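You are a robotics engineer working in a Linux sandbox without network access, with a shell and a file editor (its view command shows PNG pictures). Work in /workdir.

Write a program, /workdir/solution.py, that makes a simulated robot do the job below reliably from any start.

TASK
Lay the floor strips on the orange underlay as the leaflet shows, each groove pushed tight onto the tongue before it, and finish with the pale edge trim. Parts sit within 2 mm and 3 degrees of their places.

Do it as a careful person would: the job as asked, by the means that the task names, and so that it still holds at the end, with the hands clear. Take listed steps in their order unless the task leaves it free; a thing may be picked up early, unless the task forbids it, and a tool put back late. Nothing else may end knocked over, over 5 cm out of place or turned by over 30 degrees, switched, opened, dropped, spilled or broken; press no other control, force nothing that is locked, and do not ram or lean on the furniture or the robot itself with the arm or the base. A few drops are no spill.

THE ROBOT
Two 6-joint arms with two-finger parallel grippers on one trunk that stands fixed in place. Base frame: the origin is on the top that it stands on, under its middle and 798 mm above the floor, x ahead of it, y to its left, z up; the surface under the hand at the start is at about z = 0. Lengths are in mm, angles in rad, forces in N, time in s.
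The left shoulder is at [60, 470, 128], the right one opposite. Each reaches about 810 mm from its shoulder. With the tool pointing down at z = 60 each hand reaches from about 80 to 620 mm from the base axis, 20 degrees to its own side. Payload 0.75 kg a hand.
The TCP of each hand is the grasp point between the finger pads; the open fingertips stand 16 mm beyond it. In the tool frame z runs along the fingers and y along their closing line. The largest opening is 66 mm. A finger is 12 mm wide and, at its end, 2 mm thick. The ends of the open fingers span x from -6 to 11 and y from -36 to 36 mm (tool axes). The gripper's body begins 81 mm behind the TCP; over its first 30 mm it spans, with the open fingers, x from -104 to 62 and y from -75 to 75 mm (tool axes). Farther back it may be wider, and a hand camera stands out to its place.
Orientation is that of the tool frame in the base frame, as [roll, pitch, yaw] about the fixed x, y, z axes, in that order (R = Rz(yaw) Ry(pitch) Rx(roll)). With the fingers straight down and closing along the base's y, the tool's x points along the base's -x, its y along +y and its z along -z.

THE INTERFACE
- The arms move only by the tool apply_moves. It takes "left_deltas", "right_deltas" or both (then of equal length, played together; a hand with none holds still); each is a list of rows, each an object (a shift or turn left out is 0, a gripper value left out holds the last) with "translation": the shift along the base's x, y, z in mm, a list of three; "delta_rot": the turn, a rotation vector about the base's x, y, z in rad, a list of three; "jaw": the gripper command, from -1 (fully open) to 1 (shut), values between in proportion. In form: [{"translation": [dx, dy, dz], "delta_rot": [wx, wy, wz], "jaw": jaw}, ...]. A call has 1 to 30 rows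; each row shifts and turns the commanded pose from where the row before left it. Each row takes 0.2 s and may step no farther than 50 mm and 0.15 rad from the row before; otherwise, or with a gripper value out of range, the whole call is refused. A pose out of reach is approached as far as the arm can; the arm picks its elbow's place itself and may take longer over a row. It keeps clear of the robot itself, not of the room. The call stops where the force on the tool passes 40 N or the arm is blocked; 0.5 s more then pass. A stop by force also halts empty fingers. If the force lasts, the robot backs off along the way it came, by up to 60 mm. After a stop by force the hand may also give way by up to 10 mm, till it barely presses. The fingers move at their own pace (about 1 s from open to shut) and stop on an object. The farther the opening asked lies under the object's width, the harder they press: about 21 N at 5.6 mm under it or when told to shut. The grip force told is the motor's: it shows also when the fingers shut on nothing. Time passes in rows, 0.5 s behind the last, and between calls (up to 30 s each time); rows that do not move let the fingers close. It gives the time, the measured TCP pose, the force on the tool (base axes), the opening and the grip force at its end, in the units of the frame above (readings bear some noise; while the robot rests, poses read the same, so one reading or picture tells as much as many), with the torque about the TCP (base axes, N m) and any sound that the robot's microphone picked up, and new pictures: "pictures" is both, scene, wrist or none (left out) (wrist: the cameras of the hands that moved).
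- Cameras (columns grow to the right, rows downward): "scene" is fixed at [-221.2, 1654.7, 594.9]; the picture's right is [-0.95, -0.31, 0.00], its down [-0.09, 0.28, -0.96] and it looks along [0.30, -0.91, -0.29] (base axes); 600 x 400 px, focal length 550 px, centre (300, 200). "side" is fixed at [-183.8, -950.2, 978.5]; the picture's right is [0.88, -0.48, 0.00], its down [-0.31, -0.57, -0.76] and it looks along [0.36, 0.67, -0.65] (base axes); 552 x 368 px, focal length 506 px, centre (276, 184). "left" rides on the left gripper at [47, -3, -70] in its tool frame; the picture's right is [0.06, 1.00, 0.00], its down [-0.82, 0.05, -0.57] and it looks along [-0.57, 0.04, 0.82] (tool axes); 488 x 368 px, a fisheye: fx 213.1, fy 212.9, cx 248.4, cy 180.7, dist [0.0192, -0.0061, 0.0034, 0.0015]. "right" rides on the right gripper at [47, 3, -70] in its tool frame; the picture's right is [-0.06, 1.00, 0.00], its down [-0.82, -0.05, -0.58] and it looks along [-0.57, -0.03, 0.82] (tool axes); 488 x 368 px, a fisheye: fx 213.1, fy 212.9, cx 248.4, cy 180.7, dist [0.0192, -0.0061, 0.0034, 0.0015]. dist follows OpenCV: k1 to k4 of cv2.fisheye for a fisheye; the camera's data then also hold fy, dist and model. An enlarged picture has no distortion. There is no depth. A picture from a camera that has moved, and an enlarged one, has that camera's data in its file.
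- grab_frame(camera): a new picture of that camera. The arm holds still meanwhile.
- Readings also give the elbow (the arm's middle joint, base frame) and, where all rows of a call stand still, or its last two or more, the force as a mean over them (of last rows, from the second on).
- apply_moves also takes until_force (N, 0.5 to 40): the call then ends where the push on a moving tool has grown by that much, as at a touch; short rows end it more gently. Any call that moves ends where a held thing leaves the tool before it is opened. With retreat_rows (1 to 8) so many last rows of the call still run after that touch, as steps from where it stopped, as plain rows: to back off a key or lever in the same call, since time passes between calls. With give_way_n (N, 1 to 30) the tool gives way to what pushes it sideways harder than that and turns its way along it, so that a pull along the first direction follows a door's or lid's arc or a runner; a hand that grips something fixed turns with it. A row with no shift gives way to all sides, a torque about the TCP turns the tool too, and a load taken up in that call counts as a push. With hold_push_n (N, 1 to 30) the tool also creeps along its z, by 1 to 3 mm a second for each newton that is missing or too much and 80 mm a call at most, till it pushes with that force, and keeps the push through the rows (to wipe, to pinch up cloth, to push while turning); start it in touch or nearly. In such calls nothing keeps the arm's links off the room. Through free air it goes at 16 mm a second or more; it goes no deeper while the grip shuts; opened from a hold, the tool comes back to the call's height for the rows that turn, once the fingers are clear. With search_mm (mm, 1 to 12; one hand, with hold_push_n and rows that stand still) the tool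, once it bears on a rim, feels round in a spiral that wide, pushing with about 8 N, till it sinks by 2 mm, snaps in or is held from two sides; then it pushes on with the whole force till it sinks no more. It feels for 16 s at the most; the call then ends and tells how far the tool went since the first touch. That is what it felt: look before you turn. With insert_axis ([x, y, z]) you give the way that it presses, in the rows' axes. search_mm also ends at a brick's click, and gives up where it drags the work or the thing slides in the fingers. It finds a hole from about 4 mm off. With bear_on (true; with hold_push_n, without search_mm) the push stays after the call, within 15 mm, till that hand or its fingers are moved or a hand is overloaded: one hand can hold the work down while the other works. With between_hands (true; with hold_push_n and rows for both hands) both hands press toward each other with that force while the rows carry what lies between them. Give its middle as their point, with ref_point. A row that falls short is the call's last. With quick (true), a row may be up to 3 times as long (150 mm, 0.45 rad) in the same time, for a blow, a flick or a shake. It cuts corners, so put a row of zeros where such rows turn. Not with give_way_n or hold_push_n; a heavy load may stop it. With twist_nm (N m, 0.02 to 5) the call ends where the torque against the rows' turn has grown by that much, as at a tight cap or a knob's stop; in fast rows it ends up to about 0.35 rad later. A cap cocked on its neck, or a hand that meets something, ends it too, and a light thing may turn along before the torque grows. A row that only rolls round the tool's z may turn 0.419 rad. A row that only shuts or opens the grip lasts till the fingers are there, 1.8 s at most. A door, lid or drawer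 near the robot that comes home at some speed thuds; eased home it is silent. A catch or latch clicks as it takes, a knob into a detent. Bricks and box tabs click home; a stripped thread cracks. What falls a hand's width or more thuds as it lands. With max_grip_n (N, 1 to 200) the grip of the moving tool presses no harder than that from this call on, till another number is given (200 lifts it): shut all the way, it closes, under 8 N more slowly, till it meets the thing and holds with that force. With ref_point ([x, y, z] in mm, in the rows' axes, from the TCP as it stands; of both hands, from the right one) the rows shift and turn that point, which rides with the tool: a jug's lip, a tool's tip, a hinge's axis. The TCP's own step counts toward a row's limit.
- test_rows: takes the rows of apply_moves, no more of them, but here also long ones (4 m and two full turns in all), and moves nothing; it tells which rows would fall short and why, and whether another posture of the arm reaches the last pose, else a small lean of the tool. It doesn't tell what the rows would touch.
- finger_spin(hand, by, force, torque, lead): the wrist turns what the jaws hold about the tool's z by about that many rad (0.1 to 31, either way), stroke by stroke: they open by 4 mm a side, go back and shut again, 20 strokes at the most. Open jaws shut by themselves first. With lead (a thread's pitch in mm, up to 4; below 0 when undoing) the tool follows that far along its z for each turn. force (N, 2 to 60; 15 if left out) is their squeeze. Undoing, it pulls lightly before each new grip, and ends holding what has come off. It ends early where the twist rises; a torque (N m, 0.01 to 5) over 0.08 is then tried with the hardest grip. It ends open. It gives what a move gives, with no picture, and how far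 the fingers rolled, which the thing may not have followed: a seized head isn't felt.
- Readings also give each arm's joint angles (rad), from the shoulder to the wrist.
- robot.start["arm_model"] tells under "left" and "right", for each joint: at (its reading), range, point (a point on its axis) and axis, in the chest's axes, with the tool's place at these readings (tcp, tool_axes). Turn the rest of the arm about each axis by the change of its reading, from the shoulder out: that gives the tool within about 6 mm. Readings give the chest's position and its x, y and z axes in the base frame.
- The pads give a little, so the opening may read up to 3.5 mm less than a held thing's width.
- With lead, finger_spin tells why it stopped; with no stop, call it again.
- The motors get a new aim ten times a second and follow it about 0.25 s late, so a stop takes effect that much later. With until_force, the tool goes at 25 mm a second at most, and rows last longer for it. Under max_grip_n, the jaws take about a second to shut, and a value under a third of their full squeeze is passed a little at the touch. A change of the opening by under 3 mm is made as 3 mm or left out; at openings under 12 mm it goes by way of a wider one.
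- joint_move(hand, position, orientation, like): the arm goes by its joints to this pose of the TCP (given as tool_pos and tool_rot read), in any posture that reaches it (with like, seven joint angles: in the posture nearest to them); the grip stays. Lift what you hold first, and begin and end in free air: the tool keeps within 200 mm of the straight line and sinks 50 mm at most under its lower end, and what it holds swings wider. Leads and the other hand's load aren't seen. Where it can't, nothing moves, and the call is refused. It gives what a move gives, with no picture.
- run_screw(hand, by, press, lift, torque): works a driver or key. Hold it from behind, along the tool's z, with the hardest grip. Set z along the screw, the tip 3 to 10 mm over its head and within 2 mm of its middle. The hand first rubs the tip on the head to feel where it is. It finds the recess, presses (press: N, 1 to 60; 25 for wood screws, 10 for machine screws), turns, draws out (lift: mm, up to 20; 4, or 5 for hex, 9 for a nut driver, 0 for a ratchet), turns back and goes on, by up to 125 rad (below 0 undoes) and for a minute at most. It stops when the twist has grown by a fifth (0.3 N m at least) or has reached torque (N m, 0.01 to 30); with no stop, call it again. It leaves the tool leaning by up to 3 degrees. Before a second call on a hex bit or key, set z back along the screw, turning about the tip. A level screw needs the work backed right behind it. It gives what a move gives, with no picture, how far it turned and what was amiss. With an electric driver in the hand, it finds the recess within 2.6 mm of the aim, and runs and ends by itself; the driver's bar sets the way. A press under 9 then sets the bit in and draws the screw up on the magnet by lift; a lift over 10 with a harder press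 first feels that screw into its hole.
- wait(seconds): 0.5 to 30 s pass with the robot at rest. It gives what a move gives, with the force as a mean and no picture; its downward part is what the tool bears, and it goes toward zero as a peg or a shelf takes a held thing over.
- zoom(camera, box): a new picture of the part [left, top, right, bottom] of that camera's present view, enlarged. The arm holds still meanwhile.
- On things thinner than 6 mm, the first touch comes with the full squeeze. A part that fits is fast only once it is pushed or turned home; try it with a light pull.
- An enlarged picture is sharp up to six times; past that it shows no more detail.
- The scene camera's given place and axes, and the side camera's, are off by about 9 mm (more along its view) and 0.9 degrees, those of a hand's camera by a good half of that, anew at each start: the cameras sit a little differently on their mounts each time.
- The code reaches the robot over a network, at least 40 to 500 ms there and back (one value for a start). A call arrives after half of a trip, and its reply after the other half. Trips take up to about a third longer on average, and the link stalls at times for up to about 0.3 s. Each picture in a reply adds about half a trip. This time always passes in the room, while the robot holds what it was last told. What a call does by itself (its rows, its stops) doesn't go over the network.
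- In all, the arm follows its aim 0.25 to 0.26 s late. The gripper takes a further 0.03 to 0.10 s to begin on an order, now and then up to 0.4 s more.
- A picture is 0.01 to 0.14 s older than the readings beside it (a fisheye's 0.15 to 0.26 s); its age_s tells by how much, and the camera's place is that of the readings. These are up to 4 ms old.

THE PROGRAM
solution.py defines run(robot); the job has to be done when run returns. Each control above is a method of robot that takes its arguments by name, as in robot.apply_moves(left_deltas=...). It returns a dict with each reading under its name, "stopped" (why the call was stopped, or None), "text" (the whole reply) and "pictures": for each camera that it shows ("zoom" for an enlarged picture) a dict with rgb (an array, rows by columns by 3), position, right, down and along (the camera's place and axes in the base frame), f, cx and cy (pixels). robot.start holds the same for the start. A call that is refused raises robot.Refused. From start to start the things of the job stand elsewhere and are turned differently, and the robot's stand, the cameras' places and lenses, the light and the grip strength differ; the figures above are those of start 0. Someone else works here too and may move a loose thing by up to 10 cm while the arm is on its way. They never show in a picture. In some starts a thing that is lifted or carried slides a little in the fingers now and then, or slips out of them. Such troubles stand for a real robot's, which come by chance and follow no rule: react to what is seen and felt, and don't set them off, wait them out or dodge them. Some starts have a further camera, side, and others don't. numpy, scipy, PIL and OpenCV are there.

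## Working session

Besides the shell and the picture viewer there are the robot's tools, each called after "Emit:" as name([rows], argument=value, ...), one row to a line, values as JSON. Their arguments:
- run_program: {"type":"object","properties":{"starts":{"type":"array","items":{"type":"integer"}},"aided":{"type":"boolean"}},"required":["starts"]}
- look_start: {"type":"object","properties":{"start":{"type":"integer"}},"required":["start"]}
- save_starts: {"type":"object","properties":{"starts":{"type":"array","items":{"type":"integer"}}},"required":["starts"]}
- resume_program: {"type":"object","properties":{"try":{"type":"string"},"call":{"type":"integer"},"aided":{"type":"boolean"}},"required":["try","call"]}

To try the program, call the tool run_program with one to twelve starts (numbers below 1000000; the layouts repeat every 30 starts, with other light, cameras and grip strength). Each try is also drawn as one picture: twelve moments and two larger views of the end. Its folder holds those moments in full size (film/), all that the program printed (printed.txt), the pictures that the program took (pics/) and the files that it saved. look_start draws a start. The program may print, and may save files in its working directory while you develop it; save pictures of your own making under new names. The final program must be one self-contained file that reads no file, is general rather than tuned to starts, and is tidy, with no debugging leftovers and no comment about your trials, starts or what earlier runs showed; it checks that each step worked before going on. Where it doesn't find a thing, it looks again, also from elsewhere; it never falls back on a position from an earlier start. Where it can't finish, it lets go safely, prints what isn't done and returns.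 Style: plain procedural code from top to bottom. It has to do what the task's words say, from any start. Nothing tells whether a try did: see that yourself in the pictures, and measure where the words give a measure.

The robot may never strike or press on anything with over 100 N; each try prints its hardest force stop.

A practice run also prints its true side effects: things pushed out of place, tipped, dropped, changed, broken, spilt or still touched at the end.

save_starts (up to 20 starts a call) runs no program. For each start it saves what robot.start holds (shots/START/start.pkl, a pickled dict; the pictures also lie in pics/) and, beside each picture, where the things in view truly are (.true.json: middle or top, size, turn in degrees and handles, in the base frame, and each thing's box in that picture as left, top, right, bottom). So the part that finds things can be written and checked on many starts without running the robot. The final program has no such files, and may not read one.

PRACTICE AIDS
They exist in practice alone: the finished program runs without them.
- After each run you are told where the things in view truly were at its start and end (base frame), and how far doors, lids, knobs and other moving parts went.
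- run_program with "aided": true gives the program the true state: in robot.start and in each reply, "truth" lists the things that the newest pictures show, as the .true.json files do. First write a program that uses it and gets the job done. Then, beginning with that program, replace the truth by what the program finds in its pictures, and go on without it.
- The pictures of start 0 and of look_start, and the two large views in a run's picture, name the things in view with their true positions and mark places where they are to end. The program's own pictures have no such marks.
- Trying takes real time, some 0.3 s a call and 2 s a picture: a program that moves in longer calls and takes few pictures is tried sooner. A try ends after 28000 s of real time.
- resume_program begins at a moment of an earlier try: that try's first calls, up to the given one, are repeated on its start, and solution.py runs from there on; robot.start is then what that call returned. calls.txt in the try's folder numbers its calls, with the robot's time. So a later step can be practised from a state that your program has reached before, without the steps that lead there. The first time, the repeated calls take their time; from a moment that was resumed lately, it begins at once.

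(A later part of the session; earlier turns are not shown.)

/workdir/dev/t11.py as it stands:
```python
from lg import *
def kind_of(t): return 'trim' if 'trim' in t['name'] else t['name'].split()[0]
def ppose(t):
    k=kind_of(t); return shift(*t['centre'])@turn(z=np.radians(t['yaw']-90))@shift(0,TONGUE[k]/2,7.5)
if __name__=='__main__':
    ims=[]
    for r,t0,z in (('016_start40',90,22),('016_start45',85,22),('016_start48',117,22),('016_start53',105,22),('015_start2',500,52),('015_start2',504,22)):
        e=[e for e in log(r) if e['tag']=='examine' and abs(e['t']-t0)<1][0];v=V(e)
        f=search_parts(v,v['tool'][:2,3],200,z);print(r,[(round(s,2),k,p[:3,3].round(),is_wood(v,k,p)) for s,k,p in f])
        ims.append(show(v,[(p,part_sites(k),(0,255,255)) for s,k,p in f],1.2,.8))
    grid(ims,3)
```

Emit:
run_program(starts=[420,421,423,424,428,431,434,437,440,443,445,447])

```text
start 420: the program ran to its end; ended at 888 s after 590 calls; force stops 0; side effects: none; picture: runs/031_start420/film.png
truly, at the start (base frame, mm): sample bay middle [318.0, 24.0, 36.0], turned -82.0 degrees; long floor strip middle [290.0, -193.0, 17.0], turned -92.0 degrees; long floor strip middle [290.0, -273.0, 17.0], turned -89.0 degrees; short floor strip middle [298.0, 507.0, 8.0], turned 92.0 degrees; long floor strip middle [290.0, -353.0, 17.0], turned -89.0 degrees; short floor strip middle [304.0, 321.0, 17.0], turned 117.0 degrees; long floor strip middle [460.0, -193.0, 17.0], turned -89.0 degrees; long floor strip middle [460.0, -273.0, 17.0], turned -92.0 degrees; short floor strip middle [463.0, 335.0, 17.0], turned -3.0 degrees; long floor strip middle [457.0, -396.0, 17.0], turned 38.0 degrees; short floor strip middle [418.0, 433.0, 17.0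], turned 87.0 degrees; pale edge trim middle [365.0, 225.0, 17.0], turned -90.0 degrees; grey work board middle [495.0, 20.0, 5.0], turned -90.0 degrees; leaflet middle [684.0, 20.0, 142.0], turned -90.0 degrees
truly, at the end (base frame, mm): sample bay middle [318.0, 25.0, 36.0], turned -82.0 degrees; long floor strip middle [251.0, 16.0, 40.0], turned 8.0 degrees; long floor strip middle [286.0, 91.0, 40.0], turned 8.0 degrees; short floor strip middle [267.0, -89.0, 40.0], turned 8.0 degrees; long floor strip middle [306.0, -47.0, 40.0], turned 8.0 degrees; short floor strip middle [356.0, -77.0, 40.0], turned 8.0 degrees; long floor strip middle [340.0, 29.0, 40.0], turned 8.0 degrees; long floor strip middle [395.0, -34.0, 40.0], turned 8.0 degrees; short floor strip middle [325.0, 133.0, 40.0], turned 8.0 degrees; long floor strip middle [375.0, 105.0, 40.0], turned 8.0 degrees; short floor strip middle [236.0, 119.0, 40.0], turned 8.0 degrees; pale edge trim middle [218.0, 9.0, 40.0], turned 8.0 degrees

start 421: the program ran to its end; ended at 883 s after 624 calls; force stops 0; side effects: none; picture: runs/031_start421/film.png
truly, at the start (base frame, mm): sample bay middle [396.0, -2.0, 36.0], turned 179.0 degrees; long floor strip middle [290.0, -193.0, 17.0], turned -92.0 degrees; long floor strip middle [290.0, -273.0, 17.0], turned -89.0 degrees; short floor strip middle [389.0, 369.0, 17.0], turned -34.0 degrees; long floor strip middle [294.0, -406.0, 17.0], turned -157.0 degrees; short floor strip middle [284.0, 295.0, 17.0], turned 96.0 degrees; long floor strip middle [460.0, -193.0, 17.0], turned -89.0 degrees; long floor strip middle [478.0, -284.0, 17.0], turned -92.0 degrees; short floor strip middle [362.0, 476.0, 13.0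], turned -8.0 degrees; long floor strip middle [465.0, -396.0, 17.0], turned 69.0 degrees; short floor strip middle [515.0, 324.0, 17.0], turned -173.0 degrees; pale edge trim middle [428.0, 188.0, 17.0], turned -90.0 degrees; grey work board middle [495.0, 20.0, 5.0], turned -90.0 degrees; leaflet middle [684.0, 20.0, 142.0], turned -90.0 degrees
truly, at the end (base frame, mm): sample bay middle [397.0, -2.0, 36.0], turned 179.0 degrees; long floor strip middle [399.0, 66.0, 40.0], turned -91.0 degrees; long floor strip middle [466.0, -71.0, 40.0], turned -91.0 degrees; short floor strip middle [292.0, -23.0, 40.0], turned -91.0 degrees; long floor strip middle [397.0, -24.0, 40.0], turned -91.0 degrees; short floor strip middle [504.0, 64.0, 40.0], turned -91.0 degrees; long floor strip middle [328.0, 22.0, 40.0], turned -91.0 degrees; long floor strip middle [326.0, -68.0, 40.0], turned -91.0 degrees; short floor strip middle [294.0, 67.0, 40.0], turned -91.0 degrees; long floor strip middle [468.0, 19.0, 40.0], turned -91.0 degrees; short floor strip middle [502.0, -26.0, 40.0], turned -91.0 degrees; pale edge trim middle [399.0, 100.0, 40.0], turned -91.0 degrees

start 423: the program ran to its end; ended at 779 s after 593 calls; force stops 0; side effects: none; picture: runs/031_start423/film.png
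truly, at the start (base frame, mm): sample bay middle [350.0, -80.0, 36.0], turned -90.0 degrees; long floor strip middle [290.0, -293.0, 17.0], turned -92.0 degrees; long floor strip middle [290.0, -373.0, 17.0], turned -89.0 degrees; short floor strip middle [295.0, 207.0, 17.0], turned -92.0 degrees; long floor strip middle [285.0, -470.0, 17.0], turned -116.0 degrees; short floor strip middle [298.0, 315.0, 17.0], turned -113.0 degrees; long floor strip middle [460.0, -293.0, 17.0], turned -89.0 degrees; long floor strip middle [503.0, -368.0, 17.0], turned 85.0 degrees; short floor strip middle [476.0, 205.0, 17.0], turned 122.0 degrees; long floor strip middle [435.0, -482.0, 17.0], turned 180.0 degrees; short floor strip middle [430.0, 313.0, 17.0], turned 151.0 degrees; pale edge trim middle [365.0, 125.0, 17.0], turned -90.0 degrees; grey work board middle [495.0, -80.0, 5.0], turned -90.0 degrees; leaflet middle [684.0, -80.0, 142.0], turned -90.0 degrees; spirit level middle [680.0, -615.0, 26.0], turned 0.0 degrees
truly, at the end (base frame, mm): sample bay middle [351.0, -79.0, 36.0], turned -90.0 degrees; long floor strip middle [329.0, -8.0, 40.0], turned 0.0 degrees; long floor strip middle [374.0, -78.0, 40.0], turned 0.0 degrees; short floor strip middle [283.0, -183.0, 40.0], turned 0.0 degrees; long floor strip middle [284.0, -78.0, 40.0], turned 0.0 degrees; short floor strip middle [373.0, -183.0, 40.0], turned 0.0 degrees; long floor strip middle [419.0, -9.0, 40.0], turned 0.0 degrees; long floor strip middle [418.0, -148.0, 40.0], turned 0.0 degrees; short floor strip middle [284.0, 26.0, 40.0], turned 0.0 degrees; long floor strip middle [328.0, -148.0, 40.0], turned 0.0 degrees; short floor strip middle [374.0, 27.0, 40.0], turned 0.0 degrees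; pale edge trim middle [250.0, -80.0, 40.0], turned 0.0 degrees; grey work board middle [495.0, -80.0, 5.0], turned -90.0 degrees

start 424: the program ran to its end; ended at 834 s after 605 calls; force stops 0; side effects: none; picture: runs/031_start424/film.png
truly, at the start (base frame, mm): sample bay middle [375.0, -10.0, 36.0], turned -5.0 degrees; long floor strip middle [290.0, -243.0, 17.0], turned -92.0 degrees; long floor strip middle [290.0, -323.0, 17.0], turned -89.0 degrees; short floor strip middle [295.0, 257.0, 17.0], turned -92.0 degrees; long floor strip middle [292.0, -463.0, 16.0], turned 171.0 degrees; short floor strip middle [478.0, 392.0, 17.0], turned -27.0 degrees; long floor strip middle [460.0, -243.0, 17.0], turned -89.0 degrees; long floor strip middle [460.0, -323.0, 17.0], turned -92.0 degrees; short floor strip middle [493.0, 243.0, 17.0], turned 58.0 degrees; long floor strip middle [485.0, -470.0, 15.0], turned 47.0 degrees; short floor strip middle [371.0, 434.0, 9.0], turned 116.0 degrees; pale edge trim middle [365.0, 175.0, 17.0], turned -90.0 degrees; grey work board middle [495.0, -30.0, 5.0], turned -90.0 degrees; leaflet middle [684.0, -30.0, 142.0], turned -90.0 degrees
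truly, at the end (base frame, mm): sample bay middle [375.0, -9.0, 36.0], turned -5.0 degrees; long floor strip middle [450.0, 53.0, 40.0], turned 85.0 degrees; long floor strip middle [303.0, -26.0, 40.0], turned 85.0 degrees; short floor strip middle [481.0, 5.0, 40.0], turned 85.0 degrees; long floor strip middle [443.0, -37.0, 40.0], turned 85.0 degrees; short floor strip middle [475.0, -85.0, 40.0], turned 85.0 degrees; long floor strip middle [310.0, 64.0, 40.0], turned 85.0 degrees; long floor strip middle [376.0, 13.0, 40.0], turned 85.0 degrees; short floor strip middle [271.0, 22.0, 40.0], turned 85.0 degrees; long floor strip middle [369.0, -76.0, 40.0], turned 85.0 degrees; short floor strip middle [264.0, -68.0, 40.0], turned 85.0 degrees; pale edge trim middle [368.0, -110.0, 40.0], turned 85.0 degrees

start 428: the program ran to its end; ended at 842 s after 594 calls; force stops 0; side effects: none; picture: runs/031_start428/film.png
truly, at the start (base frame, mm): sample bay middle [285.0, -24.0, 36.0], turned -5.0 degrees; long floor strip middle [290.0, -243.0, 17.0], turned -92.0 degrees; long floor strip middle [290.0, -323.0, 17.0], turned -89.0 degrees; short floor strip middle [295.0, 257.0, 17.0], turned -92.0 degrees; long floor strip middle [286.0, -454.0, 17.0], turned 152.0 degrees; short floor strip middle [337.0, 416.0, 13.0], turned -100.0 degrees; long floor strip middle [460.0, -243.0, 17.0], turned -89.0 degrees; long floor strip middle [460.0, -323.0, 17.0], turned -92.0 degrees; short floor strip middle [436.0, 252.0, 17.0], turned 176.0 degrees; long floor strip middle [516.0, -456.0, 17.0], turned -138.0 degrees; short floor strip middle [519.0, 245.0, 17.0], turned -136.0 degrees; pale edge trim middle [365.0, 175.0,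 17.0], turned -90.0 degrees; grey work board middle [495.0, -30.0, 5.0], turned -90.0 degrees; leaflet middle [684.0, -30.0, 142.0], turned -90.0 degrees
truly, at the end (base frame, mm): sample bay middle [285.0, -23.0, 36.0], turned -5.0 degrees; long floor strip middle [286.0, -1.0, 40.0], turned 85.0 degrees; long floor strip middle [213.0, -39.0, 40.0], turned 85.0 degrees; short floor strip middle [391.0, -10.0, 40.0], turned 85.0 degrees; long floor strip middle [353.0, -52.0, 40.0], turned 85.0 degrees; short floor strip middle [384.0, -100.0, 40.0], turned 85.0 degrees; long floor strip middle [220.0, 51.0, 40.0], turned 85.0 degrees; long floor strip middle [360.0, 38.0, 40.0], turned 85.0 degrees; short floor strip middle [174.0, -81.0, 40.0], turned 85.0 degrees; long floor strip middle [278.0, -90.0, 40.0], turned 85.0 degrees; short floor strip middle [182.0, 9.0, 40.0], turned 85.0 degrees; pale edge trim middle [275.0, -124.0, 40.0], turned 85.0 degrees

start 431: the program ran to its end; ended at 871 s after 646 calls; force stops 0; side effects: none; picture: runs/031_start431/film.png
truly, at the start (base frame, mm): sample bay middle [291.0, -37.0, 36.0], turned 4.0 degrees; long floor strip middle [290.0, -243.0, 17.0], turned -92.0 degrees; long floor strip middle [290.0, -323.0, 17.0], turned -89.0 degrees; short floor strip middle [295.0, 282.0, 17.0], turned -92.0 degrees; long floor strip middle [335.0, -462.0, 16.0], turned -162.0 degrees; short floor strip middle [435.0, 423.0, 13.0], turned -172.0 degrees; long floor strip middle [460.0, -243.0, 17.0], turned -89.0 degrees; long floor strip middle [460.0, -323.0, 17.0], turned -92.0 degrees; short floor strip middle [322.0, 414.0, 13.0], turned -101.0 degrees; long floor strip middle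 [478.0, -419.0, 17.0], turned 99.0 degrees; short floor strip middle [468.0, 288.0, 17.0], turned 150.0 degrees; pale edge trim middle [365.0, 175.0, 17.0], turned -90.0 degrees; grey work board middle [495.0, -30.0, 5.0], turned -90.0 degrees; leaflet middle [684.0, -30.0, 142.0], turned -90.0 degrees
truly, at the end (base frame, mm): sample bay middle [291.0, -36.0, 36.0], turned 4.0 degrees; long floor strip middle [224.0, -63.0, 40.0], turned 94.0 degrees; long floor strip middle [289.0, -14.0, 40.0], turned 94.0 degrees; short floor strip middle [191.0, -110.0, 40.0], turned 94.0 degrees; long floor strip middle [295.0, -103.0, 40.0], turned 94.0 degrees; short floor strip middle [401.0, -96.0, 40.0], turned 94.0 degrees; long floor strip middle [217.0, 27.0, 40.0], turned 94.0 degrees; long floor strip middle [357.0, 36.0, 40.0], turned 94.0 degrees; short floor strip middle [184.0, -21.0, 40.0], turned 94.0 degrees; long floor strip middle [363.0, -54.0, 40.0], turned 94.0 degrees; short floor strip middle [394.0, -7.0, 40.0], turned 94.0 degrees; pale edge trim middle [298.0, -137.0, 40.0], turned 94.0 degrees

start 434: the program ran to its end; ended at 998 s after 615 calls; force stops 0; side effects: none; picture: runs/031_start434/film.png
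truly, at the start (base frame, mm): sample bay middle [350.0, -30.0, 36.0], turned -90.0 degrees; long floor strip middle [290.0, -243.0, 17.0], turned -92.0 degrees; long floor strip middle [290.0, -323.0, 17.0], turned -89.0 degrees; short floor strip middle [335.0, 248.0, 17.0], turned -44.0 degrees; long floor strip middle [290.0, -403.0, 17.0], turned -89.0 degrees; short floor strip middle [313.0, 350.0, 17.0], turned 156.0 degrees; long floor strip middle [460.0, -243.0, 17.0], turned -89.0 degrees; long floor strip middle [460.0, -323.0, 17.0], turned -92.0 degrees; short floor strip middle [437.0, 253.0, 17.0], turned -15.0 degrees; long floor strip middle [459.0, -453.0, 17.0], turned 40.0 degrees; short floor strip middle [482.0, 435.0, 12.0], turned -46.0 degrees; pale edge trim middle [365.0, 175.0, 17.0], turned -90.0 degrees; grey work board middle [495.0, -30.0, 5.0], turned -90.0 degrees; leaflet middle [684.0, -30.0, 142.0], turned -90.0 degrees
truly, at the end (base frame, mm): sample bay middle [351.0, -29.0, 36.0], turned -90.0 degrees; long floor strip middle [329.0, -99.0, 40.0], turned 0.0 degrees; long floor strip middle [329.0, 41.0, 40.0], turned 0.0 degrees; short floor strip middle [374.0, -135.0, 40.0], turned 0.0 degrees; long floor strip middle [284.0, -29.0, 40.0], turned 0.0 degrees; short floor strip middle [374.0, 76.0, 40.0], turned 0.0 degrees; long floor strip middle [374.0, -29.0, 40.0], turned 0.0 degrees; long floor strip middle [419.0, 41.0, 40.0], turned 0.0 degrees; short floor strip middle [284.0, 76.0, 40.0], turned 0.0 degrees; long floor strip middle [419.0, -99.0, 40.0], turned 0.0 degrees; short floor strip middle [284.0, -135.0, 40.0], turned 0.0 degrees; pale edge trim middle [250.0, -30.0, 40.0], turned 0.0 degrees

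start 437: the program ran to its end; ended at 771 s after 581 calls; force stops 0; side effects: none; picture: runs/031_start437/film.png
truly, at the start (base frame, mm): sample bay middle [350.0, -30.0, 36.0], turned -90.0 degrees; long floor strip middle [290.0, -243.0, 17.0], turned -92.0 degrees; long floor strip middle [290.0, -323.0, 17.0], turned -89.0 degrees; short floor strip middle [295.0, 318.0, 17.0], turned -75.0 degrees; long floor strip middle [295.0, -460.0, 17.0], turned -145.0 degrees; short floor strip middle [400.0, 482.0, 8.0], turned -43.0 degrees; long floor strip middle [460.0, -243.0, 17.0], turned -89.0 degrees; long floor strip middle [460.0, -323.0, 17.0], turned -92.0 degrees; short floor strip middle [520.0, 253.0, 17.0], turned 138.0 degrees; long floor strip middle [452.0, -456.0, 17.0], turned -48.0 degrees; short floor strip middle [435.0, 348.0, 17.0], turned 4.0 degrees; pale edge trim middle [365.0, 175.0, 17.0], turned -90.0 degrees; grey work board middle [495.0, -30.0, 5.0], turned -90.0 degrees; leaflet middle [684.0, -30.0, 142.0], turned -90.0 degrees
truly, at the end (base frame, mm): sample bay middle [351.0, -29.0, 36.0], turned -90.0 degrees; long floor strip middle [374.0, -29.0, 40.0], turned 0.0 degrees; long floor strip middle [418.0, -99.0, 40.0], turned 0.0 degrees; short floor strip middle [284.0, 76.0, 40.0], turned 0.0 degrees; long floor strip middle [328.0, -99.0, 40.0], turned 0.0 degrees; short floor strip middle [283.0, -135.0, 40.0], turned 0.0 degrees; long floor strip middle [283.0, -29.0, 40.0], turned 0.0 degrees; long floor strip middle [419.0, 41.0, 40.0], turned 0.0 degrees; short floor strip middle [374.0, 76.0, 40.0], turned 0.0 degrees; long floor strip middle [328.0, 41.0, 40.0], turned 0.0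 degrees; short floor strip middle [373.0, -135.0, 40.0], turned 0.0 degrees; pale edge trim middle [249.0, -30.0, 40.0], turned 0.0 degrees

start 440: the program ran to its end; ended at 1082 s after 656 calls; force stops 0; side effects: none; picture: runs/031_start440/film.png
truly, at the start (base frame, mm): sample bay middle [350.0, -30.0, 36.0], turned -90.0 degrees; long floor strip middle [307.0, -233.0, 17.0], turned -89.0 degrees; long floor strip middle [290.0, -323.0, 17.0], turned -89.0 degrees; short floor strip middle [376.0, 254.0, 17.0], turned 6.0 degrees; long floor strip middle [290.0, -403.0, 17.0], turned -89.0 degrees; short floor strip middle [312.0, 441.0, 8.0], turned -180.0 degrees; long floor strip middle [460.0, -243.0, 17.0], turned -89.0 degrees; long floor strip middle [460.0, -323.0, 17.0], turned -92.0 degrees; short floor strip middle [471.0, 253.0, 17.0], turned 44.0 degrees; long floor strip middle [433.0, -437.0, 17.0], turned 29.0 degrees; short floor strip middle [409.0, 380.0, 17.0], turned -103.0 degrees; pale edge trim middle [365.0, 175.0, 17.0], turned -90.0 degrees; grey work board middle [495.0, -30.0, 5.0], turned -90.0 degrees; leaflet middle [684.0, -30.0, 142.0], turned -90.0 degrees
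truly, at the end (base frame, mm): sample bay middle [351.0, -29.0, 36.0], turned -90.0 degrees; long floor strip middle [329.0, 41.0, 40.0], turned 0.0 degrees; long floor strip middle [329.0, -99.0, 40.0], turned 0.0 degrees; short floor strip middle [284.0, 76.0, 40.0], turned 0.0 degrees; long floor strip middle [284.0, -28.0, 40.0], turned 0.0 degrees; short floor strip middle [284.0, -135.0, 40.0], turned 0.0 degrees; long floor strip middle [374.0, -28.0, 40.0], turned 0.0 degrees; long floor strip middle [419.0, -98.0, 40.0], turned 0.0 degrees; short floor strip middle [374.0, 77.0, 40.0], turned 0.0 degrees; long floor strip middle [419.0, 42.0, 40.0], turned 0.0 degrees; short floor strip middle [374.0, -133.0, 40.0], turned 0.0 degrees; pale edge trim middle [250.0, -30.0, 40.0], turned 0.0 degrees

start 443: the program ran to its end; ended at 802 s after 586 calls; force stops 0; side effects: none; picture: runs/031_start443/film.png
truly, at the start (base frame, mm): sample bay middle [376.0, -21.0, 36.0], turned -171.0 degrees; long floor strip middle [290.0, -243.0, 17.0], turned -92.0 degrees; long floor strip middle [290.0, -323.0, 17.0], turned -89.0 degrees; short floor strip middle [295.0, 257.0, 17.0], turned -92.0 degrees; long floor strip middle [298.0, -455.0, 17.0], turned 73.0 degrees; short floor strip middle [309.0, 408.0, 15.0], turned -171.0 degrees; long floor strip middle [460.0, -243.0, 17.0], turned -89.0 degrees; long floor strip middle [460.0, -323.0, 17.0], turned -92.0 degrees; short floor strip middle [422.0, 303.0, 17.0], turned -180.0 degrees; long floor strip middle [531.0, -437.0, 17.0], turned 128.0 degrees; short floor strip middle [431.0, 429.0, 13.0], turned -154.0 degrees; pale edge trim middle [365.0, 175.0, 17.0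], turned -90.0 degrees; grey work board middle [495.0, -30.0, 5.0], turned -90.0 degrees; leaflet middle [684.0, -30.0, 142.0], turned -90.0 degrees
truly, at the end (base frame, mm): sample bay middle [376.0, -21.0, 36.0], turned -171.0 degrees; long floor strip middle [318.0, -99.0, 40.0], turned -81.0 degrees; long floor strip middle [303.0, -10.0, 40.0], turned -81.0 degrees; short floor strip middle [263.0, 29.0, 40.0], turned -81.0 degrees; long floor strip middle [366.0, 46.0, 40.0], turned -81.0 degrees; short floor strip middle [470.0, 62.0, 40.0], turned -81.0 degrees; long floor strip middle [380.0, -43.0, 40.0], turned -81.0 degrees; long floor strip middle [442.0, 12.0, 40.0], turned -81.0 degrees; short floor strip middle [484.0, -26.0, 40.0], turned -81.0 degrees; long floor strip middle [456.0, -76.0, 40.0], turned -81.0 degrees; short floor strip middle [277.0, -60.0, 40.0], turned -81.0 degrees; pale edge trim middle [361.0, 79.0, 40.0], turned -81.0 degrees

start 445: the program ran to its end; ended at 845 s after 613 calls; force stops 0; side effects: none; picture: runs/031_start445/film.png
truly, at the start (base frame, mm): sample bay middle [350.0, -30.0, 36.0], turned -90.0 degrees; long floor strip middle [290.0, -243.0, 17.0], turned -92.0 degrees; long floor strip middle [290.0, -323.0, 17.0], turned -89.0 degrees; short floor strip middle [505.0, 234.0, 17.0], turned -78.0 degrees; long floor strip middle [303.0, -430.0, 17.0], turned -63.0 degrees; short floor strip middle [322.0, 404.0, 16.0], turned 2.0 degrees; long floor strip middle [460.0, -243.0, 17.0], turned -89.0 degrees; long floor strip middle [460.0, -323.0, 17.0], turned -92.0 degrees; short floor strip middle [306.0, 279.0, 17.0], turned 145.0 degrees; long floor strip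 middle [499.0, -450.0, 17.0], turned 151.0 degrees; short floor strip middle [399.0, 376.0, 17.0], turned 88.0 degrees; pale edge trim middle [365.0, 175.0, 17.0], turned -90.0 degrees; grey work board middle [495.0, -30.0, 5.0], turned -90.0 degrees; leaflet middle [684.0, -30.0, 142.0], turned -90.0 degrees
truly, at the end (base frame, mm): sample bay middle [351.0, -30.0, 36.0], turned -90.0 degrees; long floor strip middle [329.0, -99.0, 40.0], turned 0.0 degrees; long floor strip middle [329.0, 41.0, 40.0], turned 0.0 degrees; short floor strip middle [284.0, -135.0, 40.0], turned 0.0 degrees; long floor strip middle [284.0, -29.0, 40.0], turned 0.0 degrees; short floor strip middle [284.0, 76.0, 40.0], turned 0.0 degrees; long floor strip middle [374.0, -29.0, 40.0], turned 0.0 degrees; long floor strip middle [419.0, -98.0, 40.0], turned 0.0 degrees; short floor strip middle [374.0, 76.0, 40.0], turned 0.0 degrees; long floor strip middle [419.0, 41.0, 40.0], turned 0.0 degrees; short floor strip middle [374.0, -133.0, 40.0], turned 0.0 degrees; pale edge trim middle [250.0, -30.0, 40.0], turned 0.0 degrees

start 447: the program ran to its end; ended at 987 s after 611 calls; force stops 0; side effects: none; picture: runs/031_start447/film.png
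truly, at the start (base frame, mm): sample bay middle [306.0, -29.0, 36.0], turned 165.0 degrees; long floor strip middle [290.0, -243.0, 17.0], turned -92.0 degrees; long floor strip middle [290.0, -323.0, 17.0], turned -88.0 degrees; short floor strip middle [288.0, 289.0, 17.0], turned -116.0 degrees; long floor strip middle [267.0, -454.0, 17.0], turned 36.0 degrees; short floor strip middle [456.0, 352.0, 17.0], turned -108.0 degrees; long floor strip middle [460.0, -243.0, 17.0], turned -88.0 degrees; long floor strip middle [460.0, -323.0, 17.0], turned -92.0 degrees; short floor strip middle [393.0, 259.0, 17.0], turned 134.0 degrees; long floor strip middle [556.0, -432.0, 17.0], turned -179.0 degrees; short floor strip middle [351.0, 411.0, 14.0], turned -75.0 degrees; pale edge trim middle [365.0, 175.0, 17.0], turned -90.0 degrees; grey work board middle [495.0, -30.0, 5.0], turned -90.0 degrees; leaflet middle [684.0, -30.0, 142.0], turned -90.0 degrees
truly, at the end (base frame, mm): sample bay middle [306.0, -29.0, 36.0], turned 165.0 degrees; long floor strip middle [325.0, 36.0, 40.0], turned -105.0 degrees; long floor strip middle [245.0, 10.0, 40.0], turned -105.0 degrees; short floor strip middle [402.0, -78.0, 40.0], turned -105.0 degrees; long floor strip middle [380.0, -26.0, 40.0], turned -105.0 degrees; short floor strip middle [426.0, 8.0, 40.0], turned -105.0 degrees; long floor strip middle [301.0, -51.0, 40.0], turned -105.0 degrees; long floor strip middle [222.0, -76.0, 40.0], turned -105.0 degrees; short floor strip middle [200.0, -24.0, 40.0], turned -105.0 degrees; long floor strip middle [357.0, -113.0, 40.0], turned -105.0 degrees; short floor strip middle [224.0, 63.0, 40.0], turned -105.0 degrees; pale edge trim middle [333.0,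 69.0, 40.0], turned -105.0 degrees
```

```bash
cd /workdir; cp solution.py dev/solution_031.py; ls runs/031_start420 runs/031_start420/pics | head -20; cat runs/031_start*/printed.txt; cat > dev/measure.py <<'EOF'
import numpy as np,sys
ROWS=[["l","l"],["s","l","s"],["l","l"],["s","l","s"],["t"]];LEN={'l':140,'s':70,'t':280};W={'l':45,'s':45,'t':28}
P=[];y=92
for r in ROWS:
    x=-140
    for k in r: P.append((k,x+LEN[k]/2,y-W[k]/2-(0 if k=='t' else 2.5*0)));x+=LEN[k]
    y-=W[r[0]]
for line in open(sys.argv[1]):
    n,*f=line.split(';');bx,by,ba=map(float,f[0].split());pts=np.array([list(map(float,g.split())) for g in f[1:]]);K='llslsllslst'
    best=None
    for da in np.arange(-.5,.51,.05):   # the bay's turn is told in whole degrees
        a=np.radians(ba+da);loc=(pts[:,:2]-(bx,by))@np.array([[np.cos(a),-np.sin(a)],[np.sin(a),np.cos(a)]])
        E=[min((q-p[1:] for q,k in zip(loc,K) if k==p[0]),key=np.linalg.norm) for p in P];E=np.array(E)
        if best is None or (E**2).sum()<(best**2).sum(): best=E
    print(n,'along',best[:,0].min().round(1),best[:,0].max().round(1),'across',best[:,1].min().round(1),best[:,1].max().round(1),'worst',np.linalg.norm(best,axis=1).max().round(1))
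EOF
cat > /tmp/r31.txt <<'EOF'
420;318 25 -82;251 16;286 91;267 -89;306 -47;356 -77;340 29;395 -34;325 133;375 105;236 119;218 9
421;397 -2 179;399 66;466 -71;292 -23;397 -24;504 64;328 22;326 -68;294 67;468 19;502 -26;399 100
423;351 -79 -90;329 -8;374 -78;283 -183;284 -78;373 -183;419 -9;418 -148;284 26;328 -148;374 27;250 -80
424;375 -9 -5;450 53;303 -26;481 5;443 -37;475 -85;310 64;376 13;271 22;369 -76;264 -68;368 -110
428;285 -23 -5;286 -1;213 -39;391 -10;353 -52;384 -100;220 51;360 38;174 -81;278 -90;182 9;275 -124
431;291 -36 4;224 -63;289 -14;191 -110;295 -103;401 -96;217 27;357 36;184 -21;363 -54;394 -7;298 -137
434;351 -29 -90;329 -99;329 41;374 -135;284 -29;374 76;374 -29;419 41;284 76;419 -99;284 -135;250 -30
437;351 -29 -90;374 -29;418 -99;284 76;328 -99;283 -135;283 -29;419 41;374 76;328 41;373 -135;249 -30
440;351 -29 -90;329 41;329 -99;284 76;284 -28;284 -135;374 -28;419 -98;374 77;419 42;374 -133;250 -30
443;376 -21 -171;318 -99;303 -10;263 29;366 46;470 62;380 -43;442 12;484 -26;456 -76;277 -60;361 79
445;351 -30 -90;329 -99;329 41;284 -135;284 -29;284 76;374 -29;419 -98;374 76;419 41;374 -133;250 -30
447;306 -29 165;325 36;245 10;402 -78;380 -26;426 8;301 -51;222 -76;200 -24;357 -113;224 63;333 69
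EOF
python3 dev/measure.py /tmp/r31.txt; cat dev/fin.py
```

```text
runs/031_start420:
calls.txt
film
film.png
pics
printed.txt
solution.py

runs/031_start420/pics:
000_left.json
000_left.png
000_right.json
000_right.png
000_scene.json
000_scene.png
000_side.json
000_side.png
004_right.json
004_right.png
007_right.json
420 along -1.0 1.5 across -2.2 0.7 worst 2.5
421 along -0.8 -0.1 across -2.5 -0.0 worst 2.6
423 along -1.2 1.3 across -2.3 1.0 worst 2.6
424 along -1.1 0.9 across -2.5 0.8 worst 2.6
428 along -1.4 0.5 across -2.5 0.5 worst 2.7
431 along -0.8 1.3 across -2.5 0.8 worst 2.5
434 along -0.1 1.0 across -1.7 1.0 worst 2.0
437 along -0.1 1.2 across -2.6 0.0 worst 2.6
440 along -1.2 0.8 across -1.9 1.0 worst 2.1
443 along -1.3 0.4 across -2.6 0.9 worst 2.7
445 along -2.0 -0.1 across -1.7 1.0 worst 2.6
447 along -1.7 -0.4 across -2.4 0.3 worst 2.6
from t11 import *
def truth_parts(T):
    b=[t for t in T if 'bay' in t['name']][0]
    bay=shift(*b['centre'][:2],UNDERLAY_Z)@turn(z=np.radians(b['yaw']))
    return bay,[(kind_of(t),ppose(t),t) for t in T if 'strip' in t['name'] or 'trim' in t['name']]
if __name__=='__main__':
  for d in sorted(glob.glob('/workdir/runs/%s*'%sys.argv[1])):
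    L=log(d.split('/')[-1]);T=[e['truth'] for e in L if e['truth']]
    if len(sys.argv)>2: print(T[-1][:2])
    bay,P=truth_parts(T[-1]);s=''
    for pl in places():
        ds=[six(difference(bay@pl['pose'],p)) for k,p,t in P if k==pl['kind']]
        if not ds: s+=' ?';continue
        dd=min(ds,key=lambda x:np.hypot(*x[:2]))
        s+=' (%.1f %.1f %.1f)'%(dd[0],dd[1],dd[5]) if np.hypot(*dd[:2])<20 else ' -'
    print(d[-3:],s)
```

View /workdir/runs/031_start440/film.png

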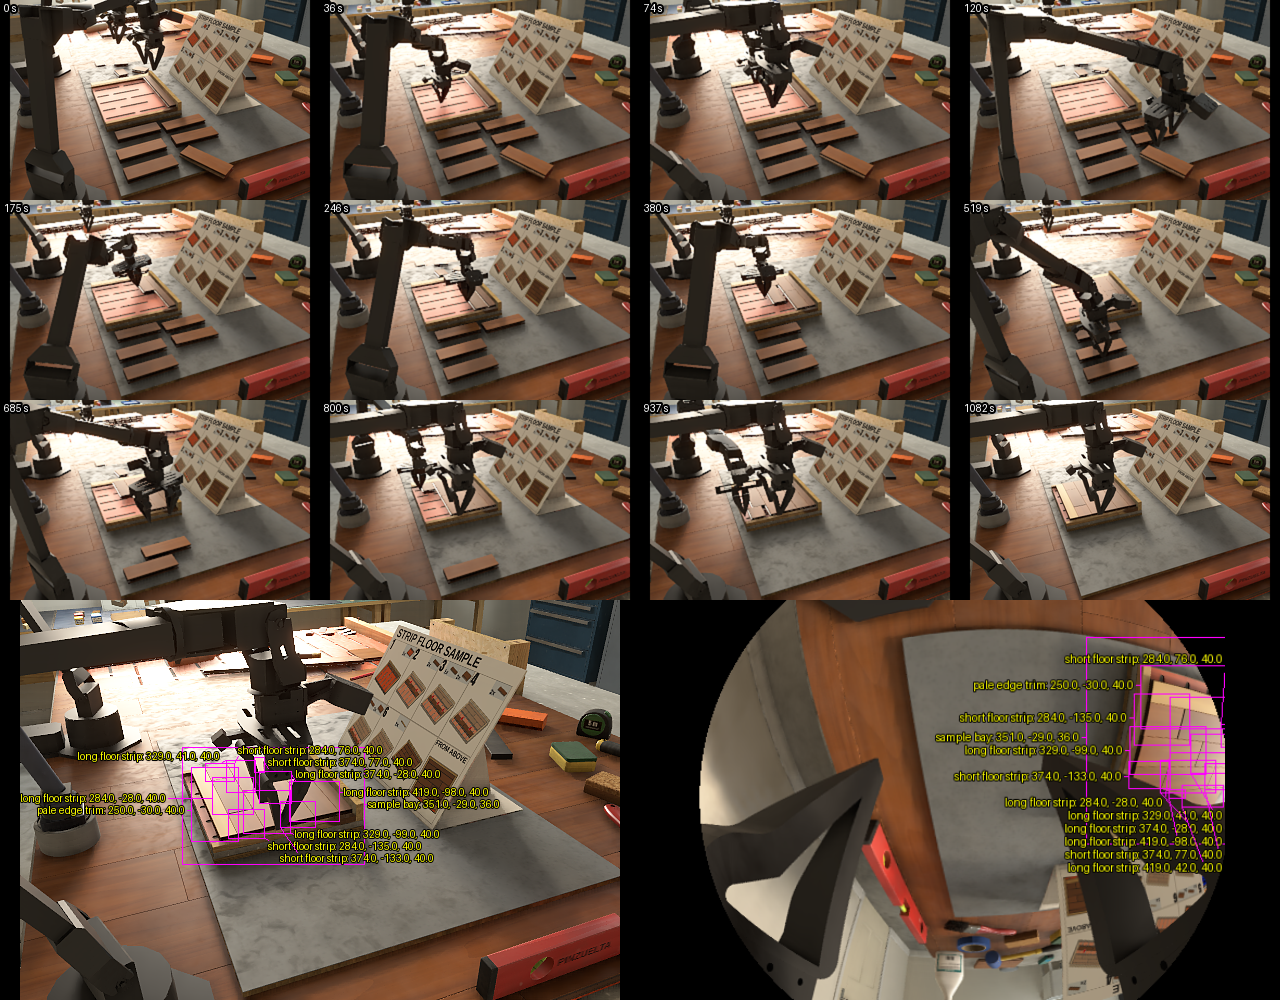

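```bash
cd /workdir && cmp solution.py dev/solution_031.py && echo same && wc -l solution.py && cat dev/measure.py && echo ------ && cat dev/fin.py && ls /tmp/r31.txt && head -c 2500 /tmp/r31.txt
```

```text
same
1649 solution.py
import numpy as np,sys
ROWS=[["l","l"],["s","l","s"],["l","l"],["s","l","s"],["t"]];LEN={'l':140,'s':70,'t':280};W={'l':45,'s':45,'t':28}
P=[];y=92
for r in ROWS:
    x=-140
    for k in r: P.append((k,x+LEN[k]/2,y-W[k]/2-(0 if k=='t' else 2.5*0)));x+=LEN[k]
    y-=W[r[0]]
for line in open(sys.argv[1]):
    n,*f=line.split(';');bx,by,ba=map(float,f[0].split());pts=np.array([list(map(float,g.split())) for g in f[1:]]);K='llslsllslst'
    best=None
    for da in np.arange(-.5,.51,.05):   # the bay's turn is told in whole degrees
        a=np.radians(ba+da);loc=(pts[:,:2]-(bx,by))@np.array([[np.cos(a),-np.sin(a)],[np.sin(a),np.cos(a)]])
        E=[min((q-p[1:] for q,k in zip(loc,K) if k==p[0]),key=np.linalg.norm) for p in P];E=np.array(E)
        if best is None or (E**2).sum()<(best**2).sum(): best=E
    print(n,'along',best[:,0].min().round(1),best[:,0].max().round(1),'across',best[:,1].min().round(1),best[:,1].max().round(1),'worst',np.linalg.norm(best,axis=1).max().round(1))
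------
from t11 import *
def truth_parts(T):
    b=[t for t in T if 'bay' in t['name']][0]
    bay=shift(*b['centre'][:2],UNDERLAY_Z)@turn(z=np.radians(b['yaw']))
    return bay,[(kind_of(t),ppose(t),t) for t in T if 'strip' in t['name'] or 'trim' in t['name']]
if __name__=='__main__':
  for d in sorted(glob.glob('/workdir/runs/%s*'%sys.argv[1])):
    L=log(d.split('/')[-1]);T=[e['truth'] for e in L if e['truth']]
    if len(sys.argv)>2: print(T[-1][:2])
    bay,P=truth_parts(T[-1]);s=''
    for pl in places():
        ds=[six(difference(bay@pl['pose'],p)) for k,p,t in P if k==pl['kind']]
        if not ds: s+=' ?';continue
        dd=min(ds,key=lambda x:np.hypot(*x[:2]))
        s+=' (%.1f %.1f %.1f)'%(dd[0],dd[1],dd[5]) if np.hypot(*dd[:2])<20 else ' -'
    print(d[-3:],s)
/tmp/r31.txt
420;318 25 -82;251 16;286 91;267 -89;306 -47;356 -77;340 29;395 -34;325 133;375 105;236 119;218 9
421;397 -2 179;399 66;466 -71;292 -23;397 -24;504 64;328 22;326 -68;294 67;468 19;502 -26;399 100
423;351 -79 -90;329 -8;374 -78;283 -183;284 -78;373 -183;419 -9;418 -148;284 26;328 -148;374 27;250 -80
424;375 -9 -5;450 53;303 -26;481 5;443 -37;475 -85;310 64;376 13;271 22;369 -76;264 -68;368 -110
428;285 -23 -5;286 -1;213 -39;391 -10;353 -52;384 -100;220 51;360 38;174 -81;278 -90;182 9;275 -124
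431;291 -36 4;224 -63;289 -14;191 -110;295 -103;401 -96;217 27;357 36;184 -21;363 -54;394 -7;298 -137
434;351 -29 -90;329 -99;329 41;374 -135;284 -29;374 76;374 -29;419 41;284 76;419 -99;284 -135;250 -30
437;351 -29 -90;374 -29;418 -99;284 76;328 -99;283 -135;283 -29;419 41;374 76;328 41;373 -135;249 -30
440;351 -29 -90;329 41;329 -99;284 76;284 -28;284 -135;374 -28;419 -98;374 77;419 42;374 -133;250 -30
443;376 -21 -171;318 -99;303 -10;263 29;366 46;470 62;380 -43;442 12;484 -26;456 -76;277 -60;361 79
445;351 -30 -90;329 -99;329 41;284 -135;284 -29;284 76;374 -29;419 -98;374 76;419 41;374 -133;250 -30
447;306 -29 165;325 36;245 10;402 -78;380 -26;426 8;301 -51;222 -76;200 -24;357 -113;224 63;333 69
```

```bash
cd /workdir && ls runs | tail -30 && ls runs/031_start440 && cat dev/ev.sh
```

```text
027_start346
027_start349
028_start338
028_start341
028_start346
029_start341
030_start330
030_start334
030_start338
030_start341
030_start352
030_start355
030_start357
030_start362
030_start366
030_start369
030_start372
030_start374
031_start420
031_start421
031_start423
031_start424
031_start428
031_start431
031_start434
031_start437
031_start440
031_start443
031_start445
031_start447
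calls.txt
film
film.png
pics
printed.txt
solution.py
#!/bin/bash
# ev.sh RUN N : events after the last laid part
f=/workdir/runs/$1/out.txt
n=$(grep -n "^t[0-9]* lay .*True" $f | tail -1 | cut -d: -f1)
tail -n +$n $f | grep -E "EVENT|FOUND|LOST|turn_over|plan_drag|STOP|pick .*None|insert.*False|hover.*None|seam_gap.*None|look_back.*False|END|plan .*None|lay |loose|push_home| rest " | cut -c1-175 | head -${2:-24}
```

```bash
cd /workdir && grep -n "def ppose" -A12 dev/*.py | head -40; sed 's/2.5\*0/2.5/' dev/measure.py > /tmp/measure2.py && python3 /tmp/measure2.py /tmp/r31.txt; cat runs/031_start4*/printed.txt | head
```

```text
dev/t11.py:3:def ppose(t):
dev/t11.py-4-    k=kind_of(t); return shift(*t['centre'])@turn(z=np.radians(t['yaw']-90))@shift(0,TONGUE[k]/2,7.5)
dev/t11.py-5-if __name__=='__main__':
dev/t11.py-6-    ims=[]
dev/t11.py-7-    for r,t0,z in (('016_start40',90,22),('016_start45',85,22),('016_start48',117,22),('016_start53',105,22),('015_start2',500,52),('015_start2',504,22)):
dev/t11.py-8-        e=[e for e in log(r) if e['tag']=='examine' and abs(e['t']-t0)<1][0];v=V(e)
dev/t11.py-9-        f=search_parts(v,v['tool'][:2,3],200,z);print(r,[(round(s,2),k,p[:3,3].round(),is_wood(v,k,p)) for s,k,p in f])
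dev/t11.py-10-        ims.append(show(v,[(p,part_sites(k),(0,255,255)) for s,k,p in f],1.2,.8))
dev/t11.py-11-    grid(ims,3)
--
dev/t3.py:4:def ppose(t):
dev/t3.py-5-    k=kind_of(t)
dev/t3.py-6-    return shift(*t['centre'])@turn(z=np.radians(t['yaw']-90))@shift(0,TONGUE[k]/2,7.5)
dev/t3.py-7-def outline(im,v,k,p,col,txt=''):
dev/t3.py-8-    x,y=LENGTH[k]/2,WIDTH[k]/2;c=np.array([[-x,-y,0],[x,-y,0],[x,y,0],[-x,y,0],[-x,-y,0]])
dev/t3.py-9-    P=np.concatenate([np.linspace(a,b,8) for a,b in zip(c,c[1:])]);q=project(v,carry(p,P))
dev/t3.py-10-    cv2.polylines(im,[np.round(q*16).astype(np.int32)],True,col,1,cv2.LINE_AA,4)
dev/t3.py-11-    cv2.putText(im,txt,tuple(q.mean(0).astype(int)-[14,0]),0,.4,(255,255,255))
dev/t3.py-12-if __name__=='__main__':
dev/t3.py-13-    ims=[]
dev/t3.py-14-    for s in STARTS:
dev/t3.py-15-        L=load(s);arms,bay=CAL[s];T=[t for t in L[0]['truth'] if 'strip' in t['name'] or 'trim' in t['name']]
dev/t3.py-16-        F=[];t0=time.time()
--
dev/t7.py:6:def ppose(t):
dev/t7.py-7-    k=kind_of(t); return shift(*t['centre'])@turn(z=np.radians(t['yaw']-90))@shift(0,TONGUE[k]/2,7.5)
dev/t7.py-8-for s in map(int,sys.argv[1:]):
dev/t7.py-9-    T=things(s);b=[t for t in T if 'bay' in t['name']][0]
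dev/t7.py-10-    job=dict(bay=shift(*b['centre'][:2],32)@turn(z=np.radians(b['yaw'])),laid=[],loose=[dict(kind=kind_of(t),pose=ppose(t)) for t in T if 'strip' in t['name'] or 'trim' in t['name']])
dev/t7.py-11-    o=[];t0=time.time()
dev/t7.py-12-    for pl in places():
dev/t7.py-13-        c=[p for p in job['loose'] if p['kind']==pl['kind']]
dev/t7.py-14-        if not c: o.append('none');continue
dev/t7.py-15-        part=min(c,key=lambda p:holding_costs(nearer_hand(p['pose']),p['kind'],p['pose'],bodies(job,p)).min());txt=''
dev/t7.py-16-        for k in range(3):
dev/t7.py-17-            r=plan(job,part,pl)
dev/t7.py-18-            if r is None: txt+='FAIL';break
420 along -0.9 1.5 across 0.3 1.1 worst 1.6
421 along -0.8 -0.1 across -0.0 0.9 worst 1.2
423 along -1.2 1.3 across 0.2 1.0 worst 1.6
424 along -1.1 0.9 across 0.0 0.8 worst 1.3
428 along -1.4 0.5 across 0.0 0.9 worst 1.6
431 along -0.8 1.3 across 0.0 0.9 worst 1.5
434 along -0.1 1.0 across 0.8 1.2 worst 1.3
437 along -0.1 1.2 across -0.1 1.0 worst 1.2
440 along -1.2 0.8 across 0.7 1.3 worst 1.6
443 along -1.3 0.4 across -0.1 0.9 worst 1.5
445 along -2.0 -0.1 across 0.9 1.1 worst 2.2
447 along -1.7 -0.4 across 0.1 1.4 worst 1.9
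```

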